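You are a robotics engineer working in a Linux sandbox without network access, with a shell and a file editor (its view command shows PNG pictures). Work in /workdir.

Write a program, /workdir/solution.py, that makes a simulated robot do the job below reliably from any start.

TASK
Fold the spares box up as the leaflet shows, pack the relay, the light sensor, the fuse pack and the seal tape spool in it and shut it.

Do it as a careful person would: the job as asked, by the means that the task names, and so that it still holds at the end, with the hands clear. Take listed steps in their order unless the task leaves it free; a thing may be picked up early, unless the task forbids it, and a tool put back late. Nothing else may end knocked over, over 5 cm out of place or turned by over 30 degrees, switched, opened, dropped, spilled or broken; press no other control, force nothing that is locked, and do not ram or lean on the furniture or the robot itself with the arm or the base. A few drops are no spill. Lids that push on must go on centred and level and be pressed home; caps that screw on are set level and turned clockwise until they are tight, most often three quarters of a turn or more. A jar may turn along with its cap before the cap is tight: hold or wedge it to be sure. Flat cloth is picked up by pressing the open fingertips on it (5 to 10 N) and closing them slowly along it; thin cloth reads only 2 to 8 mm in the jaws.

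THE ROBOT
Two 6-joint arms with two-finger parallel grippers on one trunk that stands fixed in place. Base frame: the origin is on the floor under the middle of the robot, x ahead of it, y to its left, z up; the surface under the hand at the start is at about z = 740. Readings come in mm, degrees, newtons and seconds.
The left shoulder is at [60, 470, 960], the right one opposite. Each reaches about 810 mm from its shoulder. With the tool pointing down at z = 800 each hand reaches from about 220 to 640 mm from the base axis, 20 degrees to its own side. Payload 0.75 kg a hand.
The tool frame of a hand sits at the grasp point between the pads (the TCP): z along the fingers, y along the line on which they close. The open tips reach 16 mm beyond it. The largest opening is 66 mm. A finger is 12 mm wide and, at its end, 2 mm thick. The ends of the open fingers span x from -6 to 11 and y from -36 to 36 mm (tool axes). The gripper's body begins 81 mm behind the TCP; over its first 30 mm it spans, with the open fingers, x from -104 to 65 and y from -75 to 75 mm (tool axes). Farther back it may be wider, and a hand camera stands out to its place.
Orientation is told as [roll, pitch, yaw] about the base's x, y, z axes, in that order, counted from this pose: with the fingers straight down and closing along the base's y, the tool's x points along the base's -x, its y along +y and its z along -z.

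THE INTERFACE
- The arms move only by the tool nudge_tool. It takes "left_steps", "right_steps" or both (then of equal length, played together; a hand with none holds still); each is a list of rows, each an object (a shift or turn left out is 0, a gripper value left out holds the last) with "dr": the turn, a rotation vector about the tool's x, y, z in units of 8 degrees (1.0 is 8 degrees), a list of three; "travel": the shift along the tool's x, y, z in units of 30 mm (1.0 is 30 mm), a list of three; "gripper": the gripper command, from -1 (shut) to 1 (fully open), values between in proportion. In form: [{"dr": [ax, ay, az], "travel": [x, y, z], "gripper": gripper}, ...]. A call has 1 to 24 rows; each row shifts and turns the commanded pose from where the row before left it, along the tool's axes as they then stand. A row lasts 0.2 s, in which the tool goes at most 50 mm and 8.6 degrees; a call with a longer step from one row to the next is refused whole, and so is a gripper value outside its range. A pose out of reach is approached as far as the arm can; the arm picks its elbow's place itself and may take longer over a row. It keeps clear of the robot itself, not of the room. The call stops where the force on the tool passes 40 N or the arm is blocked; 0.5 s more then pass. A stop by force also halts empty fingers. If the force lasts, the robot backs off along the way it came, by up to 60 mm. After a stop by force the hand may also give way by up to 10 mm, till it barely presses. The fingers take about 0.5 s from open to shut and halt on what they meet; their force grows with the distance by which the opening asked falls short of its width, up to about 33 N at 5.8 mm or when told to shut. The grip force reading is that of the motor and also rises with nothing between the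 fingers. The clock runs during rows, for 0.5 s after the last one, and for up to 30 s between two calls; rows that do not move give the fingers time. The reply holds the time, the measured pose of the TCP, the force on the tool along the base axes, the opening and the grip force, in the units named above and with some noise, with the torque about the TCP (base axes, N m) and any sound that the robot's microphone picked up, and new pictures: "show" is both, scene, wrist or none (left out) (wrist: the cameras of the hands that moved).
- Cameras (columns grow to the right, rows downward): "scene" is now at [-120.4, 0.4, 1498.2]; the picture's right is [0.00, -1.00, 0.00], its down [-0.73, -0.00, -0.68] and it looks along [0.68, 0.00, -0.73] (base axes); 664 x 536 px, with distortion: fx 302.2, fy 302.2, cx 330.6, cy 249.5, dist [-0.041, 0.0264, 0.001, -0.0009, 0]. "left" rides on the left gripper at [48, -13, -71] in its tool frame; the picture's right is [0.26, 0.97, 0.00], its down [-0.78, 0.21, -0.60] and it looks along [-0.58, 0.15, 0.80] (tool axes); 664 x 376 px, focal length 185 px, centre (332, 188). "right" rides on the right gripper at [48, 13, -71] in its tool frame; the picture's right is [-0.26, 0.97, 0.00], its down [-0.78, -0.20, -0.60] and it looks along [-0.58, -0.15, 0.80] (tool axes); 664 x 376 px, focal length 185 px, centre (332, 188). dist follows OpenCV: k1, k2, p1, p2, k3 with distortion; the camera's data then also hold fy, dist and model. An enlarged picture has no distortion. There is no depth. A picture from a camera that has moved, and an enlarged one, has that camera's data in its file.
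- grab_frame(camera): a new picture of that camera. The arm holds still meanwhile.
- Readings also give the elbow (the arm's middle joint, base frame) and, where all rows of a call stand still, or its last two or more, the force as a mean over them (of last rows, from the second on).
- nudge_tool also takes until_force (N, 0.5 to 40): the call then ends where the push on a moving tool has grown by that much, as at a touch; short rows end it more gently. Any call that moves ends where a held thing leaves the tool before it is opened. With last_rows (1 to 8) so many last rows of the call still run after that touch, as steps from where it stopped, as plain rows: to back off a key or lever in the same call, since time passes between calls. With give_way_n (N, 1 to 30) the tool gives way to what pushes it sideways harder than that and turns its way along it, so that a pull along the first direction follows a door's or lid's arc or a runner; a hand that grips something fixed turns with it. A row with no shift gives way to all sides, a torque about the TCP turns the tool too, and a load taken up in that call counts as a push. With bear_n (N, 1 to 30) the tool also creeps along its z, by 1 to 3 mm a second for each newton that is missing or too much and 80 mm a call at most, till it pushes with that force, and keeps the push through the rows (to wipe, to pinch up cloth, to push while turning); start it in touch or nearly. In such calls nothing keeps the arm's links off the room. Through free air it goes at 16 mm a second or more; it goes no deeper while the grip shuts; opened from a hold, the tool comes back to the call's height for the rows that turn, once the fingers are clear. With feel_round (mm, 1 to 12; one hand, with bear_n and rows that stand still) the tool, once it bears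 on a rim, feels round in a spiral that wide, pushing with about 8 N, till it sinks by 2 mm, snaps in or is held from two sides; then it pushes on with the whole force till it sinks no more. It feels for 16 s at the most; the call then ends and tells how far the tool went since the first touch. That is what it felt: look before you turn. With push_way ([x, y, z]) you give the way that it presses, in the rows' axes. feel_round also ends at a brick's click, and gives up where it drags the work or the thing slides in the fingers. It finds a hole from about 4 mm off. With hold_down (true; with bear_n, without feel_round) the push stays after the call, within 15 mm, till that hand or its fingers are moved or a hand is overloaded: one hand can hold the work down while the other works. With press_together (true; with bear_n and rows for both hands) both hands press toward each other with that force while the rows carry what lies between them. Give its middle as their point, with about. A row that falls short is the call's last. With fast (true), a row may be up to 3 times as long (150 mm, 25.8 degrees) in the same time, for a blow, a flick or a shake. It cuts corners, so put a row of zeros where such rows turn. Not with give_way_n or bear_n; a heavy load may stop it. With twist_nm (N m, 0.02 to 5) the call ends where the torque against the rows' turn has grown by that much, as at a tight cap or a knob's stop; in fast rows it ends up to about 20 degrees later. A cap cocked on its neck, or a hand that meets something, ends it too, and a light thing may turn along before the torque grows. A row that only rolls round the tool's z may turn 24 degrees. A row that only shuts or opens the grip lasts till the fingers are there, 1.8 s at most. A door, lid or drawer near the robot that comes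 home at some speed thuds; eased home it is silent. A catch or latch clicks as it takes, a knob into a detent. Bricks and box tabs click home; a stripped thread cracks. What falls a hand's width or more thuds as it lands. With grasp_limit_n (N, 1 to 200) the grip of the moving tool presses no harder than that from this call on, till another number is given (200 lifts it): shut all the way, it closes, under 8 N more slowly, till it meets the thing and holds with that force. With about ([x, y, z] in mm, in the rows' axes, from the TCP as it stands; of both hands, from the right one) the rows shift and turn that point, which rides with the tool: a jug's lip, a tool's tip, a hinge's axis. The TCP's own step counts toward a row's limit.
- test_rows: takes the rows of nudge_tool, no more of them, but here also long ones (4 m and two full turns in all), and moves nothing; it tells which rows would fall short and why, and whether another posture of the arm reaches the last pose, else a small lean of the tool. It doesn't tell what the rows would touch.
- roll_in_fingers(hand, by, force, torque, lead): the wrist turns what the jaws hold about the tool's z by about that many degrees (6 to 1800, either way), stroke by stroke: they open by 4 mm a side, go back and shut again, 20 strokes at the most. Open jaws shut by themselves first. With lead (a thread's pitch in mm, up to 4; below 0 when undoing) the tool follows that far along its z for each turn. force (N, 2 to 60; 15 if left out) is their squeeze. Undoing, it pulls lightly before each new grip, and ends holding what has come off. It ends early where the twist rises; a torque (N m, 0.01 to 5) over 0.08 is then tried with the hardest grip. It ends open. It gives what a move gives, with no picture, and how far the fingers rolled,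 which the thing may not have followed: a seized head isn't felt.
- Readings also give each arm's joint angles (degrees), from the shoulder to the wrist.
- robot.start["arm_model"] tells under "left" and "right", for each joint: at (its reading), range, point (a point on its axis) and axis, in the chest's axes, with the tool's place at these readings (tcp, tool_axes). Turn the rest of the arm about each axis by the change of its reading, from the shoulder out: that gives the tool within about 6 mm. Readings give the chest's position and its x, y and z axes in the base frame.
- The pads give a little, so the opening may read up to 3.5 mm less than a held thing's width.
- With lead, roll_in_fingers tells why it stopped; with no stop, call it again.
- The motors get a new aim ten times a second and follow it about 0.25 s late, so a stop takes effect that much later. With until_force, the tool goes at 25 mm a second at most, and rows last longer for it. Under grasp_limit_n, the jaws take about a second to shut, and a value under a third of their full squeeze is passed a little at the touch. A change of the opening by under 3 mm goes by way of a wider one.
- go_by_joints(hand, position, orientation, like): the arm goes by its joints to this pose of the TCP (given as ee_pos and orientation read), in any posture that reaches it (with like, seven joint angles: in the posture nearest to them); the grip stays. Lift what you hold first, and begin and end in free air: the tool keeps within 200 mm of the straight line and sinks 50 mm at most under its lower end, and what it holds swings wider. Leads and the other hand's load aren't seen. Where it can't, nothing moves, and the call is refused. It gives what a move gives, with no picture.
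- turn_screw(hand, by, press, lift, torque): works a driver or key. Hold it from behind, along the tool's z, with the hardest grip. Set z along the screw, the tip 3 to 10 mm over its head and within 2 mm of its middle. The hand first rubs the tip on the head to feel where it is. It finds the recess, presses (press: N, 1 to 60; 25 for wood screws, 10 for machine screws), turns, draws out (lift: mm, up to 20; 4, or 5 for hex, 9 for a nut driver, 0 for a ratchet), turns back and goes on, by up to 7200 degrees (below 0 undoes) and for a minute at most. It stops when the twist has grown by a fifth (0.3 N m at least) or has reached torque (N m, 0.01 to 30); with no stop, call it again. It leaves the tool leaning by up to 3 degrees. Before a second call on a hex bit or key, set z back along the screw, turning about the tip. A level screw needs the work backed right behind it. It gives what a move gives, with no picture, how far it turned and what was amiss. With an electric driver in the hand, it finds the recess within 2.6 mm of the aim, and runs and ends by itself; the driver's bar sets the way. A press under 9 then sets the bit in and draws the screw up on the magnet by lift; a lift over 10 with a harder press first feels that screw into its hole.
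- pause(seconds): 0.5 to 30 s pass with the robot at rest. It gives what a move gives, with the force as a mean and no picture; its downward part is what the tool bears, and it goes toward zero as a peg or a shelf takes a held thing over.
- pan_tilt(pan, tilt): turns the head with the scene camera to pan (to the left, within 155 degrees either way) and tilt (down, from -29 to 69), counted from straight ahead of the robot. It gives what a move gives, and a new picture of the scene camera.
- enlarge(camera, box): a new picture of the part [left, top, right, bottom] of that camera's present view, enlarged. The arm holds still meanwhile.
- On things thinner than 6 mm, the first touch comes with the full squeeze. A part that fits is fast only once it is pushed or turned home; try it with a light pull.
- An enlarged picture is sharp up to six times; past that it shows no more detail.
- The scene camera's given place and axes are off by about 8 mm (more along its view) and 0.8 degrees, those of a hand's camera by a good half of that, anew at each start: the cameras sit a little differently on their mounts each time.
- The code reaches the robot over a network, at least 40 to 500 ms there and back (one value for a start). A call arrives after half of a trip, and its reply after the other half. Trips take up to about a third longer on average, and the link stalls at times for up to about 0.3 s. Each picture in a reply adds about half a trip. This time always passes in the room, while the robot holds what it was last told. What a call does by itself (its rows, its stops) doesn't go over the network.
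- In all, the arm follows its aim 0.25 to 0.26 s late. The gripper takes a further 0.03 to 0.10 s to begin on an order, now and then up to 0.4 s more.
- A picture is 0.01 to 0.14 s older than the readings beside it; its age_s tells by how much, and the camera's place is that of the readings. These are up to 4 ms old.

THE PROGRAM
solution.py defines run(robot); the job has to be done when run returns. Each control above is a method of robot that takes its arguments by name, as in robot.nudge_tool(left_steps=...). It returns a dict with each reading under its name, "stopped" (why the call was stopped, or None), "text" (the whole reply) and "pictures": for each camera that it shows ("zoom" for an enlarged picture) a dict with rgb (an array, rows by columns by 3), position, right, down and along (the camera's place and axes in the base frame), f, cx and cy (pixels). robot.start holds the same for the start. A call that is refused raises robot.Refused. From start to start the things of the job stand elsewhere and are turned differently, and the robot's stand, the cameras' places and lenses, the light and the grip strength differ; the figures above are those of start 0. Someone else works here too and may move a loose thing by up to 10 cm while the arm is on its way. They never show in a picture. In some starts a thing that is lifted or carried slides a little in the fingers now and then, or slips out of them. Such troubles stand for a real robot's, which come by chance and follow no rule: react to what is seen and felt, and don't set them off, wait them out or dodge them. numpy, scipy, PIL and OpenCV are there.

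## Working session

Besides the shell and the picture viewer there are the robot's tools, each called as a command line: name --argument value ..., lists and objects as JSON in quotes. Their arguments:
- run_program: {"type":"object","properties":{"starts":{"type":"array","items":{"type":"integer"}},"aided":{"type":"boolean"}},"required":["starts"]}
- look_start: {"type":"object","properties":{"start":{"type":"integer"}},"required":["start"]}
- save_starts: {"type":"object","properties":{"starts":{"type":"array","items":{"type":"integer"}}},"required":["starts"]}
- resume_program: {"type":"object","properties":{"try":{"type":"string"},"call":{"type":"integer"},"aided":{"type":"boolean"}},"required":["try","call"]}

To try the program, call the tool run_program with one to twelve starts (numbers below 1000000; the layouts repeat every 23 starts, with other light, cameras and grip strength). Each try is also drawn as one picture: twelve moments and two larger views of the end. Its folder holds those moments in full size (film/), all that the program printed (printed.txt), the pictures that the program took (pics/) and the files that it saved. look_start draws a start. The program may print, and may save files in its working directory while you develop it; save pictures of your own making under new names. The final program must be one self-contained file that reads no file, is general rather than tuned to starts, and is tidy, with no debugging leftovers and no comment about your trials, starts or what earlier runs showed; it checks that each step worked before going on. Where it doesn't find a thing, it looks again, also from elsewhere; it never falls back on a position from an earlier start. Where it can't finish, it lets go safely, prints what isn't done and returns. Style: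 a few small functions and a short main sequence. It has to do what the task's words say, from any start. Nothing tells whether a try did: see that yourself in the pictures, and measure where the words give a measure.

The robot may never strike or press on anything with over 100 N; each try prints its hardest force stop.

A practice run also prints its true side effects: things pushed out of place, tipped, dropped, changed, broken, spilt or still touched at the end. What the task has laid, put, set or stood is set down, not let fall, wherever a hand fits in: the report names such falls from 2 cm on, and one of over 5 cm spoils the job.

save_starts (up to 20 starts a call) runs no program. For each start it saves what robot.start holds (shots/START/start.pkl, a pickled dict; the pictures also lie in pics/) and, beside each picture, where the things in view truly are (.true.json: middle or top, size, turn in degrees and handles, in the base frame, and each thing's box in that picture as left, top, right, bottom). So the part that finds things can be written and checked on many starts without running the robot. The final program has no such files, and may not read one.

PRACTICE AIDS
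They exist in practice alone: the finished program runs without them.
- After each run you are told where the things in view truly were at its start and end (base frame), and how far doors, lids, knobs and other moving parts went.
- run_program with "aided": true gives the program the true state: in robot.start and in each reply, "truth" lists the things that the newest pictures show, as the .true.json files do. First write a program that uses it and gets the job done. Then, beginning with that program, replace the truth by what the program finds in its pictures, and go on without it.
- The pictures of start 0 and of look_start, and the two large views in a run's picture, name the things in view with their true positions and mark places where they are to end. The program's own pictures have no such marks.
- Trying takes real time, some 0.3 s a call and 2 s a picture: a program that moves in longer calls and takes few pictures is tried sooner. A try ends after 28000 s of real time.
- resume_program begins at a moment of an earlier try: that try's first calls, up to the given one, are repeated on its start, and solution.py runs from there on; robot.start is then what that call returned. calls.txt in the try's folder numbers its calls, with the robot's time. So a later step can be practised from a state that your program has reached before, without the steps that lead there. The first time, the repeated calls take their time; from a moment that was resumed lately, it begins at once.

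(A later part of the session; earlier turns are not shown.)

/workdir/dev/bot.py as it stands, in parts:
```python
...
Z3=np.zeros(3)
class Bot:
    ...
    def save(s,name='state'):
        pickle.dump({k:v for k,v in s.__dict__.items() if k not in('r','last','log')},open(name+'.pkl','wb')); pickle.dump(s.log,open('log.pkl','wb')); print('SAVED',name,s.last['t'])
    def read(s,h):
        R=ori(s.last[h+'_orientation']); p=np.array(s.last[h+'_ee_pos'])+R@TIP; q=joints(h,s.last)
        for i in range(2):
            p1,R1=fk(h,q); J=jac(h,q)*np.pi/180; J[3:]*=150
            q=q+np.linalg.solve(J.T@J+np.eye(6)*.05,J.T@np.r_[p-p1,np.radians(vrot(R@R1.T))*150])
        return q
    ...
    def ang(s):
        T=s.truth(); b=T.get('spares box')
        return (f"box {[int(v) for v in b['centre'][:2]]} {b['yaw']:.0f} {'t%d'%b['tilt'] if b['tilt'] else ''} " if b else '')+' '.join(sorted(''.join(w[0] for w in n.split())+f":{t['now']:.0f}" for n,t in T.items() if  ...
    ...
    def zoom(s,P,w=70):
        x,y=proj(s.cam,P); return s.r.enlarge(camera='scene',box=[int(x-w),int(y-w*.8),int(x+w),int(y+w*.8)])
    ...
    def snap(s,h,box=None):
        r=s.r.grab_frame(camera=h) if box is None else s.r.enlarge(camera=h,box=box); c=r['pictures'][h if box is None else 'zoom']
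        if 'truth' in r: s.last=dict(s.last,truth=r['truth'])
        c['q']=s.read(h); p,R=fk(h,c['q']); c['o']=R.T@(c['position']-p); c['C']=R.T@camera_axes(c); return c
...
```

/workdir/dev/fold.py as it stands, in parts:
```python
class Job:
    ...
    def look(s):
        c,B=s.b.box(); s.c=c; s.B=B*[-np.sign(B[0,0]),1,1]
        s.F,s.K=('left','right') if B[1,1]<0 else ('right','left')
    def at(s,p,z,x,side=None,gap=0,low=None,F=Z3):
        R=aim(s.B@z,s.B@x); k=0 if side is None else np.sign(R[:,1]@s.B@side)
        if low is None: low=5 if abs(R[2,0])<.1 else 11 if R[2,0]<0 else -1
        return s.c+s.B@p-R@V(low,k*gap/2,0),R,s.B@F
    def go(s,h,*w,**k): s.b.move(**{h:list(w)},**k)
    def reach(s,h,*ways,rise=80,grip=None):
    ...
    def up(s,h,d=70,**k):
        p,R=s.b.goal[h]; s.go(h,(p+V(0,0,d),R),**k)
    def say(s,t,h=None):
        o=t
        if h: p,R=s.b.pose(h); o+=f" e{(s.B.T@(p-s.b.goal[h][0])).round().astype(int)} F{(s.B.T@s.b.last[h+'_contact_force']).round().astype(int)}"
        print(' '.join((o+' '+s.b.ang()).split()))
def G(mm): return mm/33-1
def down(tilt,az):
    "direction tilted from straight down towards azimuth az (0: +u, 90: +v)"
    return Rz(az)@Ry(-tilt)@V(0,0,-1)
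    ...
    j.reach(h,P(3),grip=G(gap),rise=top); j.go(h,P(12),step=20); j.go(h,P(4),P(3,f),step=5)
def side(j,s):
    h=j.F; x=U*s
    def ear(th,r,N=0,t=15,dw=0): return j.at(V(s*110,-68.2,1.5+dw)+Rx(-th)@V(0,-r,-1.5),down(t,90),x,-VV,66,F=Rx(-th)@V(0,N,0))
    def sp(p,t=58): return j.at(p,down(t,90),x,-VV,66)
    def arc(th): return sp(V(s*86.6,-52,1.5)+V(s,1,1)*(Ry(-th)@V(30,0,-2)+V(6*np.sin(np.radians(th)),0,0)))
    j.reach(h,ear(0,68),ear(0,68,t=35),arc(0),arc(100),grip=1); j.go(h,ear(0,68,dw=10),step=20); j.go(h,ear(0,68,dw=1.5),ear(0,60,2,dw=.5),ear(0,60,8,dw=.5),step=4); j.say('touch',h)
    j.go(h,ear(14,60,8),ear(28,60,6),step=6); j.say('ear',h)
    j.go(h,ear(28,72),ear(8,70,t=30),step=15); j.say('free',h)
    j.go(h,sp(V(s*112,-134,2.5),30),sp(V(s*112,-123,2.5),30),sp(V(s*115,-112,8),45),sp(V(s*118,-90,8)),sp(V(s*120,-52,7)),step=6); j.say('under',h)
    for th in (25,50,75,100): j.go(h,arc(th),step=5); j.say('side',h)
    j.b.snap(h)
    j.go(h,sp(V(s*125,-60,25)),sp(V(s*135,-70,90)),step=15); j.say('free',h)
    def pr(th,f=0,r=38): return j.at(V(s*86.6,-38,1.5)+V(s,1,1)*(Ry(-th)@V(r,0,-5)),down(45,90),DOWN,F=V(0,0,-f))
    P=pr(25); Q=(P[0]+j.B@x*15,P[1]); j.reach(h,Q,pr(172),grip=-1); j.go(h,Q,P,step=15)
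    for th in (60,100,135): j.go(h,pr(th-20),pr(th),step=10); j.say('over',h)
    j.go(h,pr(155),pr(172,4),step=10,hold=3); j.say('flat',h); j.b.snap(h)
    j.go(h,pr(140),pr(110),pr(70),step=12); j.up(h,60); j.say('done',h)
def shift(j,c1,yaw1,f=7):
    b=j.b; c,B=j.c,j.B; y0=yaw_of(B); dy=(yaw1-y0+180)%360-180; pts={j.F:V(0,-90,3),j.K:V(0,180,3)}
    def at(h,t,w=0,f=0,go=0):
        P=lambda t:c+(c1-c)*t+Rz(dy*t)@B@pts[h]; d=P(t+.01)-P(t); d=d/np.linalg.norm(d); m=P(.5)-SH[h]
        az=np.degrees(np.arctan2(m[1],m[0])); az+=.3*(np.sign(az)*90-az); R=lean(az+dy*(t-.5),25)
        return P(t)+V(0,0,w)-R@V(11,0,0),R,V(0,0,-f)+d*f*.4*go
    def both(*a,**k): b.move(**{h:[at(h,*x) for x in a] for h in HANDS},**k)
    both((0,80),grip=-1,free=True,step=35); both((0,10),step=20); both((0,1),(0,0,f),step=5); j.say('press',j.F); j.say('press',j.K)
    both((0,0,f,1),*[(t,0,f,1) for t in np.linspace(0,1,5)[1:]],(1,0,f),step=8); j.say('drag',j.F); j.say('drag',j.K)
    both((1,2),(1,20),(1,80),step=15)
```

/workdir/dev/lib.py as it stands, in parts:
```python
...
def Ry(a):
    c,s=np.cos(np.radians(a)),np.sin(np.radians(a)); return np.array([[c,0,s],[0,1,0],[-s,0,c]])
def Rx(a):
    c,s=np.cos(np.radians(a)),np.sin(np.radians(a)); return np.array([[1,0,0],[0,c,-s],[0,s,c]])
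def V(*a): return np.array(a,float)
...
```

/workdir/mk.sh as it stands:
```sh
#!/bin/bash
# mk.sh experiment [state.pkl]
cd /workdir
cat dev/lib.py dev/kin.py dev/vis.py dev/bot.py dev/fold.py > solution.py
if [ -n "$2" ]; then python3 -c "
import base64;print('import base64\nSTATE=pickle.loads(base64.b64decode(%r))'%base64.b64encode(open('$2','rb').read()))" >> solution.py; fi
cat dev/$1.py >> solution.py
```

```bash
cd /workdir; python3 - <<'E'
s=open('dev/fold.py').read()
a=s.index("    for th in (25,50,75,100)"); e=s.index("def shift")
s=s[:a]+'''    for th in (25,50,75,100,125,150): j.go(h,arc(th),step=5); j.say(f'side{th}',h)
    j.go(h,arc(172,4),step=5,hold=3); j.say('flat',h); j.b.snap(h)
    j.go(h,arc(150),arc(125),arc(100),arc(75),step=12); j.up(h,70); j.say('done',h)
'''+s[e:]
s=s.replace("def sp(p,t=58): return j.at(p,down(t,90),x,-VV,66)","def sp(p,t=58,f=0): return j.at(p,down(t,90),x,-VV,66,F=V(0,0,-f))")
s=s.replace("def arc(th): return sp(V(s*86.6,-52,1.5)+V(s,1,1)*(Ry(-th)@V(30,0,-2)+V(6*np.sin(np.radians(th)),0,0)))","def arc(th,f=0): return sp(V(s*86.6,-50,1.5)+V(s,1,1)*(Ry(-th)@V(34,0,-2-6*np.sin(np.radians(th))-2*th/172)),58-13*np.clip(th/75-1,0,1),f)")
s=s.replace("arc(0),arc(100),grip=1","arc(0),arc(172),grip=1")
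open('dev/fold.py','w').write(s)
E
./mk.sh e14 s19.pkl; python3 mock.py "[(395,15,180)]"
```

```text
ok (395, 15, 180) 84
```

resume_program --try "007_start19" --call 36 --aided true

```text
start 19: the program crashed; ended at 113 s after 21 calls; force stops 1, the hardest at 44 N; side effects: kit box is still touched; kit box right front ear is still touched; picture: runs/027_start19/film.png
truly, at the start (base frame, mm): spares box middle [421.0, 35.0, 741.0], turned 173.0 degrees; relay middle [395.0, 363.0, 750.0], turned -28.0 degrees; spares box inside top [421.0, 33.0, 743.0], turned 173.0 degrees; light sensor middle [548.0, 375.0, 749.0], turned -155.0 degrees; fuse pack middle [286.0, -350.0, 749.0], turned 38.0 degrees; seal tape spool middle [447.0, -420.0, 748.0], turned -107.0 degrees; spares box right front ear middle [323.0, 144.0, 741.0], turned to -0.0 degrees (shut 90.0, open 0.0); spares box wall top middle [436.0, 157.0, 741.0], turned to -0.0 degrees (shut 90.0, open 0.0); spares box inner wall middle [439.0, 184.0, 741.0], turned to 0.0 degrees (shut 90.0, open 0.0); spares box front wall middle [433.0, 130.0, 741.0], turned to -0.0 degrees (shut 90.0, open 0.0); spares box right side middle [311.0, 48.0, 741.0], turned to 0.0 degrees (shut 90.0, open 0.0); spares box left front ear middle [543.0, 118.0, 741.0], turned to -0.0 degrees (shut 90.0, open 0.0); spares box left side middle [531.0, 22.0, 741.0], turned to 0.0 degrees (shut 90.0, open 0.0); spares box right back ear middle [300.0, -47.0, 741.0], turned to 0.0 degrees (shut 90.0, open 0.0); spares box back wall middle [410.0, -60.0, 741.0], turned to -0.0 degrees (shut 90.0, open 0.0); spares box right lid wing middle [299.0, -141.0, 741.0], turned to 0.0 degrees (shut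 90.0, open 0.0)
truly, at the end (base frame, mm): spares box middle [426.0, 7.0, 742.0], turned 176.0 degrees; relay middle [395.0, 363.0, 750.0], turned -28.0 degrees; spares box inside top [425.0, 5.0, 743.0], turned 176.0 degrees; light sensor middle [548.0, 375.0, 749.0], turned -155.0 degrees; fuse pack middle [286.0, -350.0, 749.0], turned 38.0 degrees; seal tape spool middle [447.0, -420.0, 748.0], turned -107.0 degrees; spares box right front ear middle [354.0, 104.0, 770.0], turned to 35.2 degrees (shut 90.0, open 0.0); spares box right side middle [332.0, 14.0, 764.0], turned to 71.3 degrees (shut 90.0, open 0.0); spares box back wall middle [419.0, -89.0, 742.0], turned to 0.0 degrees (shut 90.0, open 0.0); spares box front wall middle [432.0, 103.0, 742.0], turned to 0.0 degrees (shut 90.0, open 0.0); spares box left side middle [536.0, -1.0, 742.0], turned to 0.1 degrees (shut 90.0, open 0.0); spares box wall top middle [434.0, 130.0, 742.0], turned to 0.1 degrees (shut 90.0, open 0.0); spares box right back ear middle [325.0, -81.0, 764.0], turned to 0.1 degrees (shut 90.0, open 0.0); spares box left back ear middle [529.0, -96.0, 742.0], turned to 0.1 degrees (shut 90.0, open 0.0); spares box inner wall middle [436.0, 157.0, 742.0], turned to 0.0 degrees (shut 90.0, open 0.0); spares box left front ear middle [543.0, 96.0, 742.0], turned to 0.0 degrees (shut 90.0, open 0.0)
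truly, parts that move: spares box right front ear turns from 90 (shut) to 0 (open) degrees: -0 at the start, -0 to 48.1 on the way, 35.2 at the end; spares box wall top turns from 90 (shut) to 0 (open) degrees: -0 at the start, -0 to 0.1 on the way, 0.1 at the end; spares box inner wall turns from 90 (shut) to 0 (open) degrees: 0 at the start, 0 to 0 on the way, 0 at the end; spares box front wall turns from 90 (shut) to 0 (open) degrees: -0 at the start, -0 to -0 on the way, 0 at the end; spares box right side turns from 90 (shut) to 0 (open) degrees: 0 at the start, 0 to 93 on the way, 71.3 at the end; spares box left front ear turns from 90 (shut) to 0 (open) degrees: -0 at the start, -0 to -0 on the way, 0 at the end; spares box left side turns from 90 (shut) to 0 (open) degrees: 0 at the start, 0 to 0.1 on the way, 0.1 at the end; spares box right back ear turns from 90 (shut) to 0 (open) degrees: 0 at the start, 0 to 0.1 on the way, 0.1 at the end
press e[ 2 0 -1] F[ 7 -5 20] box [422, 35] 173
press e[1 2 0] F[ 3 7 19] box [422, 35] 173
drag e[-3 -2 0] F[-3 2 5] box [403, 23] 178
drag e[2 1 1] F[-2 -4 7] box [403, 23] 178
at box [403, 23] 178
SAVED held 90.3
touch e[-1 -2 0] F[ 3 -15 5] box [403, 23] 178
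ear e[-1 -3 -3] F[ 1 -8 0] box [403, 23] 178 rfe:25
free e[ 0 0 -1] F[-1 0 0] box [403, 23] 178 rfe:6
under e[ -8 -16 -5] F[ 8 -23 17] box [403, 23] 178 rfe:31 rs:11
side25 e[ -7 -16 -10] F[ 3 -16 2] box [403, 22] 178 rfe:32 rs:11
side50 e[ -2 -16 -21] F[ 1 -6 -13] box [403, 22] 178 rfe:34 rs:14
side75 e[ 7 -15 -27] F[ 4 -9 -14] box [403, 22] 178 rfe:38 rs:25
side100 e[ 15 -13 -27] F[ 10 -11 -9] box [406, 20] 178 rfe:45 rs:42
side125 e[ 17 -10 -21] F[ 14 -16 0] box [412, 16] 177 rfe:48 rs:67
side150 e[ 17 -7 -10] F[ 19 -20 13] box [418, 12] 177 rfe:40 rs:93
  NOTE stopped in row 4 (left hand): the force on the tool passed its limit at 44 N (the readings are from after the stop); the commanded pose is now the measured one
Traceback (most recent call last):
  File "solution.py", line 296, in run
    side(j,1); j.look(); side(j,-1); b.zoom(j.c,90); b.save()
    ~~~~^^^^^
  File "solution.py", line 278, in side
    j.go(h,arc(172,4),step=5,hold=3); j.say('flat',h); j.b.snap(h)
    ~~~~^^^^^^^^^^^^^^^^^^^^^^^^^^^^
  File "solution.py", line 238, in go
    def go(s,h,*w,**k): s.b.move(**{h:list(w)},**k)
                        ~~~~~~~~^^^^^^^^^^^^^^^^^^^
  File "solution.py", line 153, in move
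    raise Exception('stopped')
Exception: stopped
```

```bash
cd /workdir; python3 - <<'E'
s=open('dev/fold.py').read()
a=s.index("def side("); e=s.index("def shift")
s=s[:a]+'''def side(j,s):
    h=j.F; x=U*s; S=V(s,1,1)
    def ear(th,r,N=0,t=15,dw=0): return j.at(V(s*110,-68.2,1.5+dw)+Rx(-th)@V(0,-r,-1.5),down(t,90),x,-VV,66,F=Rx(-th)@V(0,N,th/16))
    def sp(u,v,w,t=58,F=Z3): return j.at(V(s*u,v,w),down(t,90),x,-VV,66,F=S*F)
    def arc(th,T): return sp(*(V(92.6,-68,1.5)+Ry(-th)@V(35,0,-1.5)),F=Ry(-th)@V(0,4,T))
    j.reach(h,ear(0,68),ear(0,68,t=35),arc(0,0),arc(45,0),grip=1); j.go(h,ear(0,68,dw=10),step=20); j.go(h,ear(0,68,dw=1.5),ear(0,60,2,dw=.5),ear(0,60,10,dw=.5),step=4); j.say('touch',h)
    j.go(h,ear(15,60,10),ear(30,60,10),step=6); j.say('ear',h)
    j.go(h,ear(30,72),ear(8,70,t=30),step=15); j.say('free',h)
    j.go(h,sp(112,-134,4,30),sp(112,-123,4,30),sp(115,-112,9,45,V(0,1,1)),sp(122,-90,9,58,V(0,2,2)),step=6); j.say('under',h)
    j.go(h,arc(10,4),step=6); j.say('root',h)
    for th,T in ((22,9),(34,11),(46,11)): j.go(h,arc(th,T),step=5); j.say(f'side{th}',h)
    j.go(h,arc(25,2),sp(135,-75,12),sp(160,-100,25),sp(160,-100,80),step=12); j.say('free',h); j.look()
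    z=S*(Ry(12)@down(35,90))
    def pad(th,T=0,N=0,out=0,w=0):
        k=np.clip((th-60)/30,0,1); p=V(86.6+out,-25,1.5+w)+Ry(-th)@V(48-7*k,0,-1.5)+(1-k)*V(-1.5,0,-7)
        return j.at(S*p,z,-VV,x,66,F=S*(Ry(-th)@V(-N,0,T)))
    j.reach(h,pad(20,out=10),pad(172),grip=1); j.go(h,pad(20,out=10,w=12),step=20); j.go(h,pad(20,out=10,w=-4),pad(20,1,6,w=-3),step=5); j.say('edge',h)
    for th,T,N in ((35,4,6),(50,7,4),(70,8,2),(90,9,0),(110,9,0),(130,9,0),(150,9,0)): j.go(h,pad(th,T,N),step=6); j.say(f'pad{th}',h)
    j.go(h,pad(170,11),step=5,hold=3); j.say('flat',h); j.b.snap(h)
    j.go(h,pad(150,6),pad(125,3),pad(100),pad(80,out=8),step=12); j.up(h,70); j.say('done',h)
'''+s[e:]
s=s.replace('''print(' '.join((o+' '+s.b.ang()).split()))''','''print(' '.join((o+' '+s.b.ang()).split())); pickle.dump(s.b.log,open('log.pkl','wb'))''')
open('dev/fold.py','w').write(s)
E
cp runs/027_start19/held.pkl held.pkl; grep -n "90\.[0-9] s" runs/027_start19/calls.txt
cat > dev/e14.py <<'E'
def run(robot):
    b=Bot(robot,STATE); j=Job(b)
    side(j,1); j.look(); b.save('near'); side(j,-1); b.zoom(j.c,90); b.save()
E
./mk.sh e14 held.pkl; python3 mock.py "[(403,23,178)]"
```

```text
44:44 90.3 s nudge_tool
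WARN side left platform [221. 104.7 849.1] | j.reach(h,pad(20,out=10),pad(172),grip=1
WARN side left far 601.0 | j.go(h,arc(10,4),step=6); j.say('root',h
WARN side left far 604.0 | j.go(h,arc(25,2),sp(135,-75,12),sp(160,-
WARN side left far 611.0 | j.reach(h,pad(20,out=10),pad(172),grip=1
FAIL (403, 23, 178) Exception('left joint limit [-32.4  68.3  35.  -36.3  73.9  66.4] [516.   29.4 774.5]') [('side', 'j.reach(h,pad(20,out=10),pad(172),grip=1); j.go(h,pad(20,out=10,w=12),')]
```

```bash
cd /workdir && ls && wc -l dev/*.py && cat dev/lib.py dev/kin.py
```

```text
an1.py
an2.py
an3.py
an4.py
an5.py
an6.py
an7.py
dev
geo.py
held.pkl
log.pkl
mk.sh
mock.py
mont.py
ov.py
pics
pnp.pkl
rect.py
runs
s19.pkl
s19b.pkl
shots
solution.py
start0
   33 dev/base0.py
  143 dev/bot.py
   20 dev/e1.py
   16 dev/e10.py
   15 dev/e11.py
   22 dev/e12.py
   12 dev/e13.py
    3 dev/e14.py
   26 dev/e2.py
   22 dev/e3.py
   23 dev/e4.py
    6 dev/e5.py
   21 dev/e6.py
   16 dev/e7.py
   17 dev/e8.py
    9 dev/e9.py
   70 dev/fold.py
   23 dev/kin.py
   25 dev/lib.py
   36 dev/vis.py
  558 total
import numpy as np, pickle, cv2
from scipy.spatial.transform import Rotation as Rot
np.set_printoptions(precision=1, suppress=True, linewidth=200)
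R0=np.diag([-1.,1,-1])
HANDS=('left','right')
def ori(o): return Rot.from_euler('xyz',o,degrees=True).as_matrix()@R0
def rpy(R): return Rot.from_matrix(R@R0).as_euler('xyz',degrees=True)
def Rz(a):
    c,s=np.cos(np.radians(a)),np.sin(np.radians(a)); return np.array([[c,-s,0],[s,c,0],[0,0,1]])
def Ry(a):
    c,s=np.cos(np.radians(a)),np.sin(np.radians(a)); return np.array([[c,0,s],[0,1,0],[-s,0,c]])
def Rx(a):
    c,s=np.cos(np.radians(a)),np.sin(np.radians(a)); return np.array([[1,0,0],[0,c,-s],[0,s,c]])
def V(*a): return np.array(a,float)
def rotv(v): return Rot.from_rotvec(v,degrees=True).as_matrix()
def vrot(R): return Rot.from_matrix(R).as_rotvec(degrees=True)
def aim(z,x):
    z=np.array(z,float); z/=np.linalg.norm(z); x=np.array(x,float); x=x-z*(x@z); x/=np.linalg.norm(x)
    return np.stack([x,np.cross(z,x),z],1)
def lean(az,tilt,roll=0):
    "fingers lean towards azimuth az by tilt; roll 0: jaws close level, camera underneath"
    return Rz(az)@Ry(-tilt)@R0@Rz(roll)
def proj(c,P):
    d=np.array(P)-c['position']; z=d@c['along']
    return np.stack([d@c['right']/z*c['f']+c['cx'],d@c['down']/z*c['f']+c['cy']],-1)
SH={'left':V(60,470,960),'right':V(60,-470,960)}
SG={'left':V(-1,1,1,-1,1,-1),'right':np.ones(6)}
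LO=V(-175,-104,2,-175,-105,-175); HI=V(175,70,178,175,126,175)
def joints(h,r): return np.delete(r[h+'_joint angles'],2)*SG[h]
def frames(h,q):
    A=Rz(q[0]); U=A@Ry(q[1]); F=U@Ry(q[2]); G=F@Rz(q[3]); H=G@Ry(q[4]); R=H@Rz(q[5])
    e=SH[h]+U@V(59.55,0,300); w=e+F[:,2]*300
    return [SH[h],SH[h],e,w,w,w],[A[:,2],A[:,1],A[:,1],F[:,2],G[:,1],R[:,2]],R
def fk(h,q,ext=16):
    P,_,R=frames(h,q); return P[3]+R[:,2]*(200+ext),R
def ik(h,p,R,near=None,ext=16):
    w=p-R[:,2]*(200+ext)-SH[h]; az=np.degrees(np.arctan2(w[1],w[0])); r=np.hypot(w[0],w[1]); d=np.linalg.norm(w)
    a=np.hypot(59.55,300)
    if d>a+300: return None
    el=np.degrees(np.arctan2(r,w[2])); up=el-np.degrees(np.arccos((a*a+d*d-300**2)/(2*a*d))); fo=el+np.degrees(np.arccos((300**2+d*d-a*a)/(600*d)))
    q1=up-np.degrees(np.arctan2(59.55,300)); M=(Rz(az)@Ry(fo)).T@R
    b=np.degrees(np.arccos(np.clip(M[2,2],-1,1))); al=np.degrees(np.arctan2(M[1,2],M[0,2])); ga=np.degrees(np.arctan2(M[2,1],-M[2,0]))
    wr=lambda x:(x+180)%360-180
    c=[V(az,q1,fo-q1,al,b,ga),V(az,q1,fo-q1,wr(al+180),-b,wr(ga+180))]
    return c[0] if near is None else min(c,key=lambda q:np.abs(q-near).sum())
def jac(h,q,ext=16):
    P,A,R=frames(h,q); t=P[3]+R[:,2]*(200+ext)
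    return np.array([np.r_[np.cross(a,t-p),a] for p,a in zip(P,A)]).T
```

```bash
cd /workdir && cat dev/bot.py dev/fold.py dev/e14.py mk.sh
```

```text
TIP=V(0,0,16)
def lag(h,q,d):
    P,A,R=frames(h,q); a,b=np.sin(np.radians([q[1]+11.2,q[1]+q[2]])); t=[np.cross(R[:,2],[0,0,-1])@x for x in A]
    sag=V(0,.63*a+.78*b+.22*t[1],.59*b+.2*t[1],.4*t[3],.4*t[4],0)
    return sag-V(.2,.4+.5*a,.47,.18,.17,.24)*d
GIVE=V(.9,.3,.3,1.5,.5,4)
Z3=np.zeros(3)
class Bot:
    def __init__(s,robot,state=None):
        s.r=robot; s.last=robot.start; s.quiet=False; s.log=[]
        s.cal={h:np.zeros(15) for h in HANDS}; s.cam=robot.start['pictures'].get('scene')
        s.bias={h:np.zeros(6) for h in HANDS}; s.dirn={h:np.zeros(6) for h in HANDS}; s.des={}; s.cmd={}; s.goal={}; s.F={h:Z3 for h in HANDS}
        for h in HANDS: s.resync(h)
        if state: s.__dict__.update(state)
    def save(s,name='state'):
        pickle.dump({k:v for k,v in s.__dict__.items() if k not in('r','last','log')},open(name+'.pkl','wb')); pickle.dump(s.log,open('log.pkl','wb')); print('SAVED',name,s.last['t'])
    def read(s,h):
        R=ori(s.last[h+'_orientation']); p=np.array(s.last[h+'_ee_pos'])+R@TIP; q=joints(h,s.last)
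        for i in range(2):
            p1,R1=fk(h,q); J=jac(h,q)*np.pi/180; J[3:]*=150
            q=q+np.linalg.solve(J.T@J+np.eye(6)*.05,J.T@np.r_[p-p1,np.radians(vrot(R@R1.T))*150])
        return q
    def resync(s,h):
        q=s.read(h); s.cmd[h]=fk(h,q); s.des[h]=q; s.dirn[h]=np.zeros(6); s.goal[h]=s.true(h,q); s.F[h]=Z3
    def true(s,h,q):
        p,R=fk(h,q+s.cal[h][:6]); return p+s.cal[h][12:15],R
    def pose(s,h): return s.true(h,s.read(h))
    def solve(s,h,p,R,near=None):
        q=ik(h,p-s.cal[h][12:15],R,near)
        if q is None: raise Exception(f'{h} out of reach {p}')
        q=q-s.cal[h][:6]
        if (q<LO+2).any() or (q>HI-2).any(): raise Exception(f'{h} joint limit {q} {p}')
        return q
    def sync(s,h,p,R,near=None):
        q=s.solve(h,p,R,near); p,R=fk(h,q-lag(h,q,0)); s.F[h]=Z3; s.dirn[h]=np.zeros(6)
        s.last=s.r.go_by_joints(hand=h,position=list(p-R@TIP),orientation=list(rpy(R)),like=list(np.insert(q*SG[h],2,0)))
        s.cmd[h]=(p,R); s.des[h]=q; s.goal[h]=s.true(h,q)
    def move(s,step=25,turn=6,grip=None,hold=0,free=False,comp=True,**kw):
        ways={h:kw.pop(h) for h in HANDS if h in kw}; qs={h:[] for h in ways}; Fs={h:[] for h in ways}
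        for k in range(len(next(iter(ways.values())))):
            n=1; a={}; b={}
            for h in ways:
                a[h]=qs[h][-1] if qs[h] else s.des[h]; p,R=s.true(h,a[h]); P,Q=ways[h][k][:2]; F=(*ways[h][k],Z3)[2]; n=max(n,np.linalg.norm(F-s.F[h])/6); b[h]=s.solve(h,P,Q,(None if free is True else free) if free is not False else a[h])
                n=max(n,np.linalg.norm(P-p)/step,np.linalg.norm(vrot(R.T@Q))/turn)
                if free is not False:
                    F=[fk(h,a[h]+(b[h]-a[h])*t) for t in np.linspace(0,1,9)]
                    n=max(n,*[8*max(np.linalg.norm(f[0]-g[0])/step,np.linalg.norm(vrot(f[1].T@g[1]))/turn) for f,g in zip(F,F[1:])])
            n=int(np.ceil(n-1e-6))
            for h in ways:
                p,R=s.true(h,a[h]); P,Q=s.goal[h]=ways[h][k][:2]; q=a[h]; F0=s.F[h]; F=s.F[h]=(*ways[h][k],Z3)[2]
                for t in np.arange(1,n+1)/n:
                    q=a[h]+(b[h]-a[h])*t if free is not False else s.solve(h,p+(P-p)*t,R@rotv(vrot(R.T@Q)*t),q)
                    qs[h].append(q); Fs[h].append(F0+(F-F0)*t)
        rows={h:[] for h in ways}
        for h in ways:
            for q,F in zip(qs[h],Fs[h]):
                if comp: s.dirn[h]=np.clip(s.dirn[h]+(q-s.des[h])/.12,-1,1)
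                s.des[h]=q; P,Q=fk(h,q+s.bias[h]-lag(h,q,s.dirn[h])+GIVE*(jac(h,q)[:3].T@F)/1000); p,R=s.cmd[h]; s.cmd[h]=(P,Q)
                row={'travel':list(R.T@(P-p-(Q-R)@TIP)/30),'dr':list(vrot(R.T@Q)/8)}
                if grip is not None: row['gripper']=grip[h] if isinstance(grip,dict) else grip
                rows[h].append(row)
            rows[h]+=[{}]*hold
        for i in range(0,len(rows[h]),24):
            s.last=s.r.nudge_tool(**{h+'_steps':rows[h][i:i+24] for h in rows},**kw)
            for l in s.last['text'].split('\n'):
                if not l.startswith(('t:','left_','right_','chest','head','left joints','right joints','stops so')): print('  NOTE',l[:200])
            if s.last['stopped']:
                for h in rows: s.resync(h)
                raise Exception('stopped')
        for h in rows: s.log.append(dict(h=h,q=s.read(h),cmd=ik(h,*s.cmd[h],near=s.des[h]),dirn=s.dirn[h],des=s.des[h],F=s.last.get(h+'_mean force',s.last[h+'_contact_force']),T=s.last[h+'_wrist_torque'],hold=hold))
        if not s.quiet: s.rep(*rows)
    def settle(s,*hs,n=3,tol=1.2):
        q=s.quiet; s.quiet=True
        for i in range(n):
            if max(np.linalg.norm(s.goal[h][0]-s.pose(h)[0]) for h in hs)<tol: break
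            for h in hs: s.bias[h]=s.bias[h]+s.des[h]-s.read(h)
            s.move(**{h:[s.goal[h]] for h in hs},hold=1)
        s.quiet=q
        if not q: s.rep(*hs)
    def rep(s,*hs):
        o=f"t={s.last['t']:.0f} "
        for h in hs:
            p,R=s.pose(h); q,Q=s.goal[h]
            try: c,B=s.box()
            except Exception: c,B=V(0,0,0),np.eye(3)
            o+=f"{h[0].upper()}{B.T@(p-c)} e{(B.T@(p-q)).round().astype(int)} F{(B.T@s.last[h+'_contact_force']).round().astype(int)} "
        print(' '.join((o+s.ang()).split()))
    def truth(s): return {t['name'].replace('spares box ',''):t for t in s.last.get('truth',[])}
    def ang(s):
        T=s.truth(); b=T.get('spares box')
        return (f"box {[int(v) for v in b['centre'][:2]]} {b['yaw']:.0f} {'t%d'%b['tilt'] if b['tilt'] else ''} " if b else '')+' '.join(sorted(''.join(w[0] for w in n.split())+f":{t['now']:.0f}" for n,t in T.items() if abs(t.get('now',0))>1))
    def box(s):
        b=s.truth()['spares box']; c=V(b['centre'][0],b['centre'][1],740); return c+getattr(s,'off',0),Rz(b['yaw']+getattr(s,'dyaw',0))
    def zoom(s,P,w=70):
        x,y=proj(s.cam,P); return s.r.enlarge(camera='scene',box=[int(x-w),int(y-w*.8),int(x+w),int(y+w*.8)])
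    def camera(s,h,c,cal=None):
        cal=s.cal[h] if cal is None else cal
        p,R=fk(h,c['q']+cal[:6]); return p+cal[12:15]+R@(c['o']+cal[6:9]),R@rotv(cal[9:12])@c['C']
    def snap(s,h,box=None):
        r=s.r.grab_frame(camera=h) if box is None else s.r.enlarge(camera=h,box=box); c=r['pictures'][h if box is None else 'zoom']
        if 'truth' in r: s.last=dict(s.last,truth=r['truth'])
        c['q']=s.read(h); p,R=fk(h,c['q']); c['o']=R.T@(c['position']-p); c['C']=R.T@camera_axes(c); return c
PARK={'left':(V(300,330,1000),ori([0,0,0])),'right':(V(300,-330,1000),ori([0,0,0]))}
def calibrate(b,c,B):
    obs=[]; mid=c+B@V(0,50,0); yaw0=np.degrees(np.arctan2(B[1,0],B[0,0])); c0=c.copy()
    for h,s in (('left',-1),('right',1)):
        for az,tilt,roll,back,z in ((50,10,0,90,190),(10,25,0,90,150),(95,25,0,100,130),(60,25,-90,20,140),(100,40,-60,90,110),(50,25,70,60,150),(20,35,110,60,110),(50,40,150,110,110),(60,30,0,130,90)):
            R=lean(s*az,tilt,s*roll); d=R@V(-.15,-s*.1,1)
            p=mid+V(0,0,z)-V(d[0],d[1],0)/np.hypot(d[0],d[1])*back
            for k in range(20):
                q=ik(h,p,R)
                if q is not None and q[2]>30 and q[1]<60: break
                p=p+(SH[h]-p)*V(.03,.03,0)
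            if q[4]<10 or abs(q[5])>165: print('skip',h,az,q); continue
            b.move(**{h:[(p,R)]},free=True,step=35,hold=2); k=b.snap(h); pc,C=b.camera(h,k); d={}
            r=fit_blank(k,C.T@B,C.T@(c-pc),dbg=d)
            if r and r[2]>70 and r[2]>.8*r[3]:
                del k['rgb']; obs.append((h,k,r[0],r[1],np.linalg.cholesky(np.linalg.inv(d['cov']*.3+np.eye(6)*.3)).T))
            else: print('bad',h,az,tilt,roll,r and r[2:])
        b.move(**{h:[PARK[h]]},free=True,step=35)
    sig=np.tile([1,1,1,3,2,3,4,4,4,.4,.4,.4,2,2,2],2)
    def f(x):
        out=[x[:30]/sig]; c=c0+V(x[30],x[31],0); B=Rz(yaw0+x[32])
        for h,k,R,t,W in obs:
            pc,C=b.camera(h,k,x[:15] if h=='left' else x[15:30])
            out.append(W@np.r_[np.radians(vrot(C.T@B@R.T))*300,C.T@(c-pc)-t])
        return np.concatenate(out)
    sol=least_squares(f,np.zeros(33),loss='soft_l1'); x=sol.x
    print('cal',len(obs),round(sol.cost),x[:15],x[15:30],x[30:])
    b.cal={'left':x[:15],'right':x[15:30]}; b.obs=obs; b.off=V(x[30],x[31],0); b.dyaw=x[32]
    return c0+V(x[30],x[31],0),Rz(yaw0+x[32])
def yaw_of(B): return np.degrees(np.arctan2(B[1,0],B[0,0]))
def drag(b,c1,yaw1):
    c,B=b.box(); y0=yaw_of(B); dy=(yaw1-y0+180)%360-180
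    L=lean(-55,30); R=lean(55,30); pts={'left':V(0,-50,0),'right':V(0,160,0)}; O={'left':L,'right':R}
    def at(t,w): return {h:(c+(c1-c)*t+Rz(y0+dy*t)@pts[h]+V(0,0,w),Rz(dy*(t-.5))@O[h]) for h in HANDS}
    way=lambda *a:{h:[at(*k)[h] for k in a] for h in HANDS}
    b.move(**way((0,90)),grip=-1,free=True); b.move(**way((0,16))); b.settle(*HANDS)
    b.move(**way((0,0)),step=6); b.move(**way(*[(t,0) for t in np.linspace(0,1,5)]),step=10,hold=1); b.move(**way((1,20),(1,90)),step=15)

def finger(P,R,side=0,gap=66,low=None):
    "tool pose that puts the lowest corner of a finger's inner tip edge at P"
    return P-R@V((11 if R[2,0]<0 else -1) if low is None else low,side*gap/2,0),R
class Job:
    def __init__(s,b):
        s.b=b; s.look()
    def look(s):
        c,B=s.b.box(); s.c=c; s.B=B*[-np.sign(B[0,0]),1,1]
        s.F,s.K=('left','right') if B[1,1]<0 else ('right','left')
    def at(s,p,z,x,side=None,gap=0,low=None,F=Z3):
        R=aim(s.B@z,s.B@x); k=0 if side is None else np.sign(R[:,1]@s.B@side)
        if low is None: low=5 if abs(R[2,0])<.1 else 11 if R[2,0]<0 else -1
        return s.c+s.B@p-R@V(low,k*gap/2,0),R,s.B@F
    def go(s,h,*w,**k): s.b.move(**{h:list(w)},**k)
    def reach(s,h,*ways,rise=80,grip=None):
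        "go above the first pose with the wrist turned so that all poses can be reached"
        b=s.b; p,R=ways[0][:2]; top=(p+V(0,0,rise),R); best=None
        for flip in (0,1):
            q=ik(h,*top)
            if flip: q=V(*q[:3],q[3]-180*np.sign(q[3]),-q[4],q[5]-180*np.sign(q[5]))
            Q=[q]
            for w in ways: Q.append(ik(h,*w[:2],Q[-1]))
            Q=np.array(Q); room=min((Q-LO).min(),(HI-Q).min(),15)-3*flip
            if best is None or room>best[0]: best=room,q
        q=best[1]
        if q[4]*b.des[h][4]<0:
            b.sync(h,*top,q)
            if grip is not None: s.go(h,top,grip=grip)
        else: s.go(h,top,grip=grip,free=q,step=35,turn=7)
    def up(s,h,d=70,**k):
        p,R=s.b.goal[h]; s.go(h,(p+V(0,0,d),R),**k)
    def say(s,t,h=None):
        o=t
        if h: p,R=s.b.pose(h); o+=f" e{(s.B.T@(p-s.b.goal[h][0])).round().astype(int)} F{(s.B.T@s.b.last[h+'_contact_force']).round().astype(int)}"
        print(' '.join((o+' '+s.b.ang()).split())); pickle.dump(s.b.log,open('log.pkl','wb'))
def G(mm): return mm/33-1
def down(tilt,az):
    "direction tilted from straight down towards azimuth az (0: +u, 90: +v)"
    return Rz(az)@Ry(-tilt)@V(0,0,-1)
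DOWN=V(0,0,-1); U=V(1,0,0); VV=V(0,1,0)
def hold(j,h,u,v,tilt,az,gap=40,f=22,top=80):
    z=down(tilt,az); P=lambda w,f=0:j.at(V(u,v,w),z,DOWN,F=V(0,0,-f))
    j.reach(h,P(3),grip=G(gap),rise=top); j.go(h,P(12),step=20); j.go(h,P(4),P(3,f),step=5)
def side(j,s):
    h=j.F; x=U*s; S=V(s,1,1)
    def ear(th,r,N=0,t=15,dw=0): return j.at(V(s*110,-68.2,1.5+dw)+Rx(-th)@V(0,-r,-1.5),down(t,90),x,-VV,66,F=Rx(-th)@V(0,N,th/16))
    def sp(u,v,w,t=58,F=Z3): return j.at(V(s*u,v,w),down(t,90),x,-VV,66,F=S*F)
    def arc(th,T): return sp(*(V(92.6,-68,1.5)+Ry(-th)@V(35,0,-1.5)),F=Ry(-th)@V(0,4,T))
    j.reach(h,ear(0,68),ear(0,68,t=35),arc(0,0),arc(45,0),grip=1); j.go(h,ear(0,68,dw=10),step=20); j.go(h,ear(0,68,dw=1.5),ear(0,60,2,dw=.5),ear(0,60,10,dw=.5),step=4); j.say('touch',h)
    j.go(h,ear(15,60,10),ear(30,60,10),step=6); j.say('ear',h)
    j.go(h,ear(30,72),ear(8,70,t=30),step=15); j.say('free',h)
    j.go(h,sp(112,-134,4,30),sp(112,-123,4,30),sp(115,-112,9,45,V(0,1,1)),sp(122,-90,9,58,V(0,2,2)),step=6); j.say('under',h)
    j.go(h,arc(10,4),step=6); j.say('root',h)
    for th,T in ((22,9),(34,11),(46,11)): j.go(h,arc(th,T),step=5); j.say(f'side{th}',h)
    j.go(h,arc(25,2),sp(135,-75,12),sp(160,-100,25),sp(160,-100,80),step=12); j.say('free',h); j.look()
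    z=S*(Ry(12)@down(35,90))
    def pad(th,T=0,N=0,out=0,w=0):
        k=np.clip((th-60)/30,0,1); p=V(86.6+out,-25,1.5+w)+Ry(-th)@V(48-7*k,0,-1.5)+(1-k)*V(-1.5,0,-7)
        return j.at(S*p,z,-VV,x,66,F=S*(Ry(-th)@V(-N,0,T)))
    j.reach(h,pad(20,out=10),pad(172),grip=1); j.go(h,pad(20,out=10,w=12),step=20); j.go(h,pad(20,out=10,w=-4),pad(20,1,6,w=-3),step=5); j.say('edge',h)
    for th,T,N in ((35,4,6),(50,7,4),(70,8,2),(90,9,0),(110,9,0),(130,9,0),(150,9,0)): j.go(h,pad(th,T,N),step=6); j.say(f'pad{th}',h)
    j.go(h,pad(170,11),step=5,hold=3); j.say('flat',h); j.b.snap(h)
    j.go(h,pad(150,6),pad(125,3),pad(100),pad(80,out=8),step=12); j.up(h,70); j.say('done',h)
def shift(j,c1,yaw1,f=7):
    b=j.b; c,B=j.c,j.B; y0=yaw_of(B); dy=(yaw1-y0+180)%360-180; pts={j.F:V(0,-90,3),j.K:V(0,180,3)}
    def at(h,t,w=0,f=0,go=0):
        P=lambda t:c+(c1-c)*t+Rz(dy*t)@B@pts[h]; d=P(t+.01)-P(t); d=d/np.linalg.norm(d); m=P(.5)-SH[h]
        az=np.degrees(np.arctan2(m[1],m[0])); az+=.3*(np.sign(az)*90-az); R=lean(az+dy*(t-.5),25)
        return P(t)+V(0,0,w)-R@V(11,0,0),R,V(0,0,-f)+d*f*.4*go
    def both(*a,**k): b.move(**{h:[at(h,*x) for x in a] for h in HANDS},**k)
    both((0,80),grip=-1,free=True,step=35); both((0,10),step=20); both((0,1),(0,0,f),step=5); j.say('press',j.F); j.say('press',j.K)
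    both((0,0,f,1),*[(t,0,f,1) for t in np.linspace(0,1,5)[1:]],(1,0,f),step=8); j.say('drag',j.F); j.say('drag',j.K)
    both((1,2),(1,20),(1,80),step=15)
def run(robot):
    b=Bot(robot,STATE); j=Job(b)
    side(j,1); j.look(); b.save('near'); side(j,-1); b.zoom(j.c,90); b.save()
#!/bin/bash
# mk.sh experiment [state.pkl]
cd /workdir
cat dev/lib.py dev/kin.py dev/vis.py dev/bot.py dev/fold.py > solution.py
if [ -n "$2" ]; then python3 -c "
import base64;print('import base64\nSTATE=pickle.loads(base64.b64decode(%r))'%base64.b64encode(open('$2','rb').read()))" >> solution.py; fi
cat dev/$1.py >> solution.py
```

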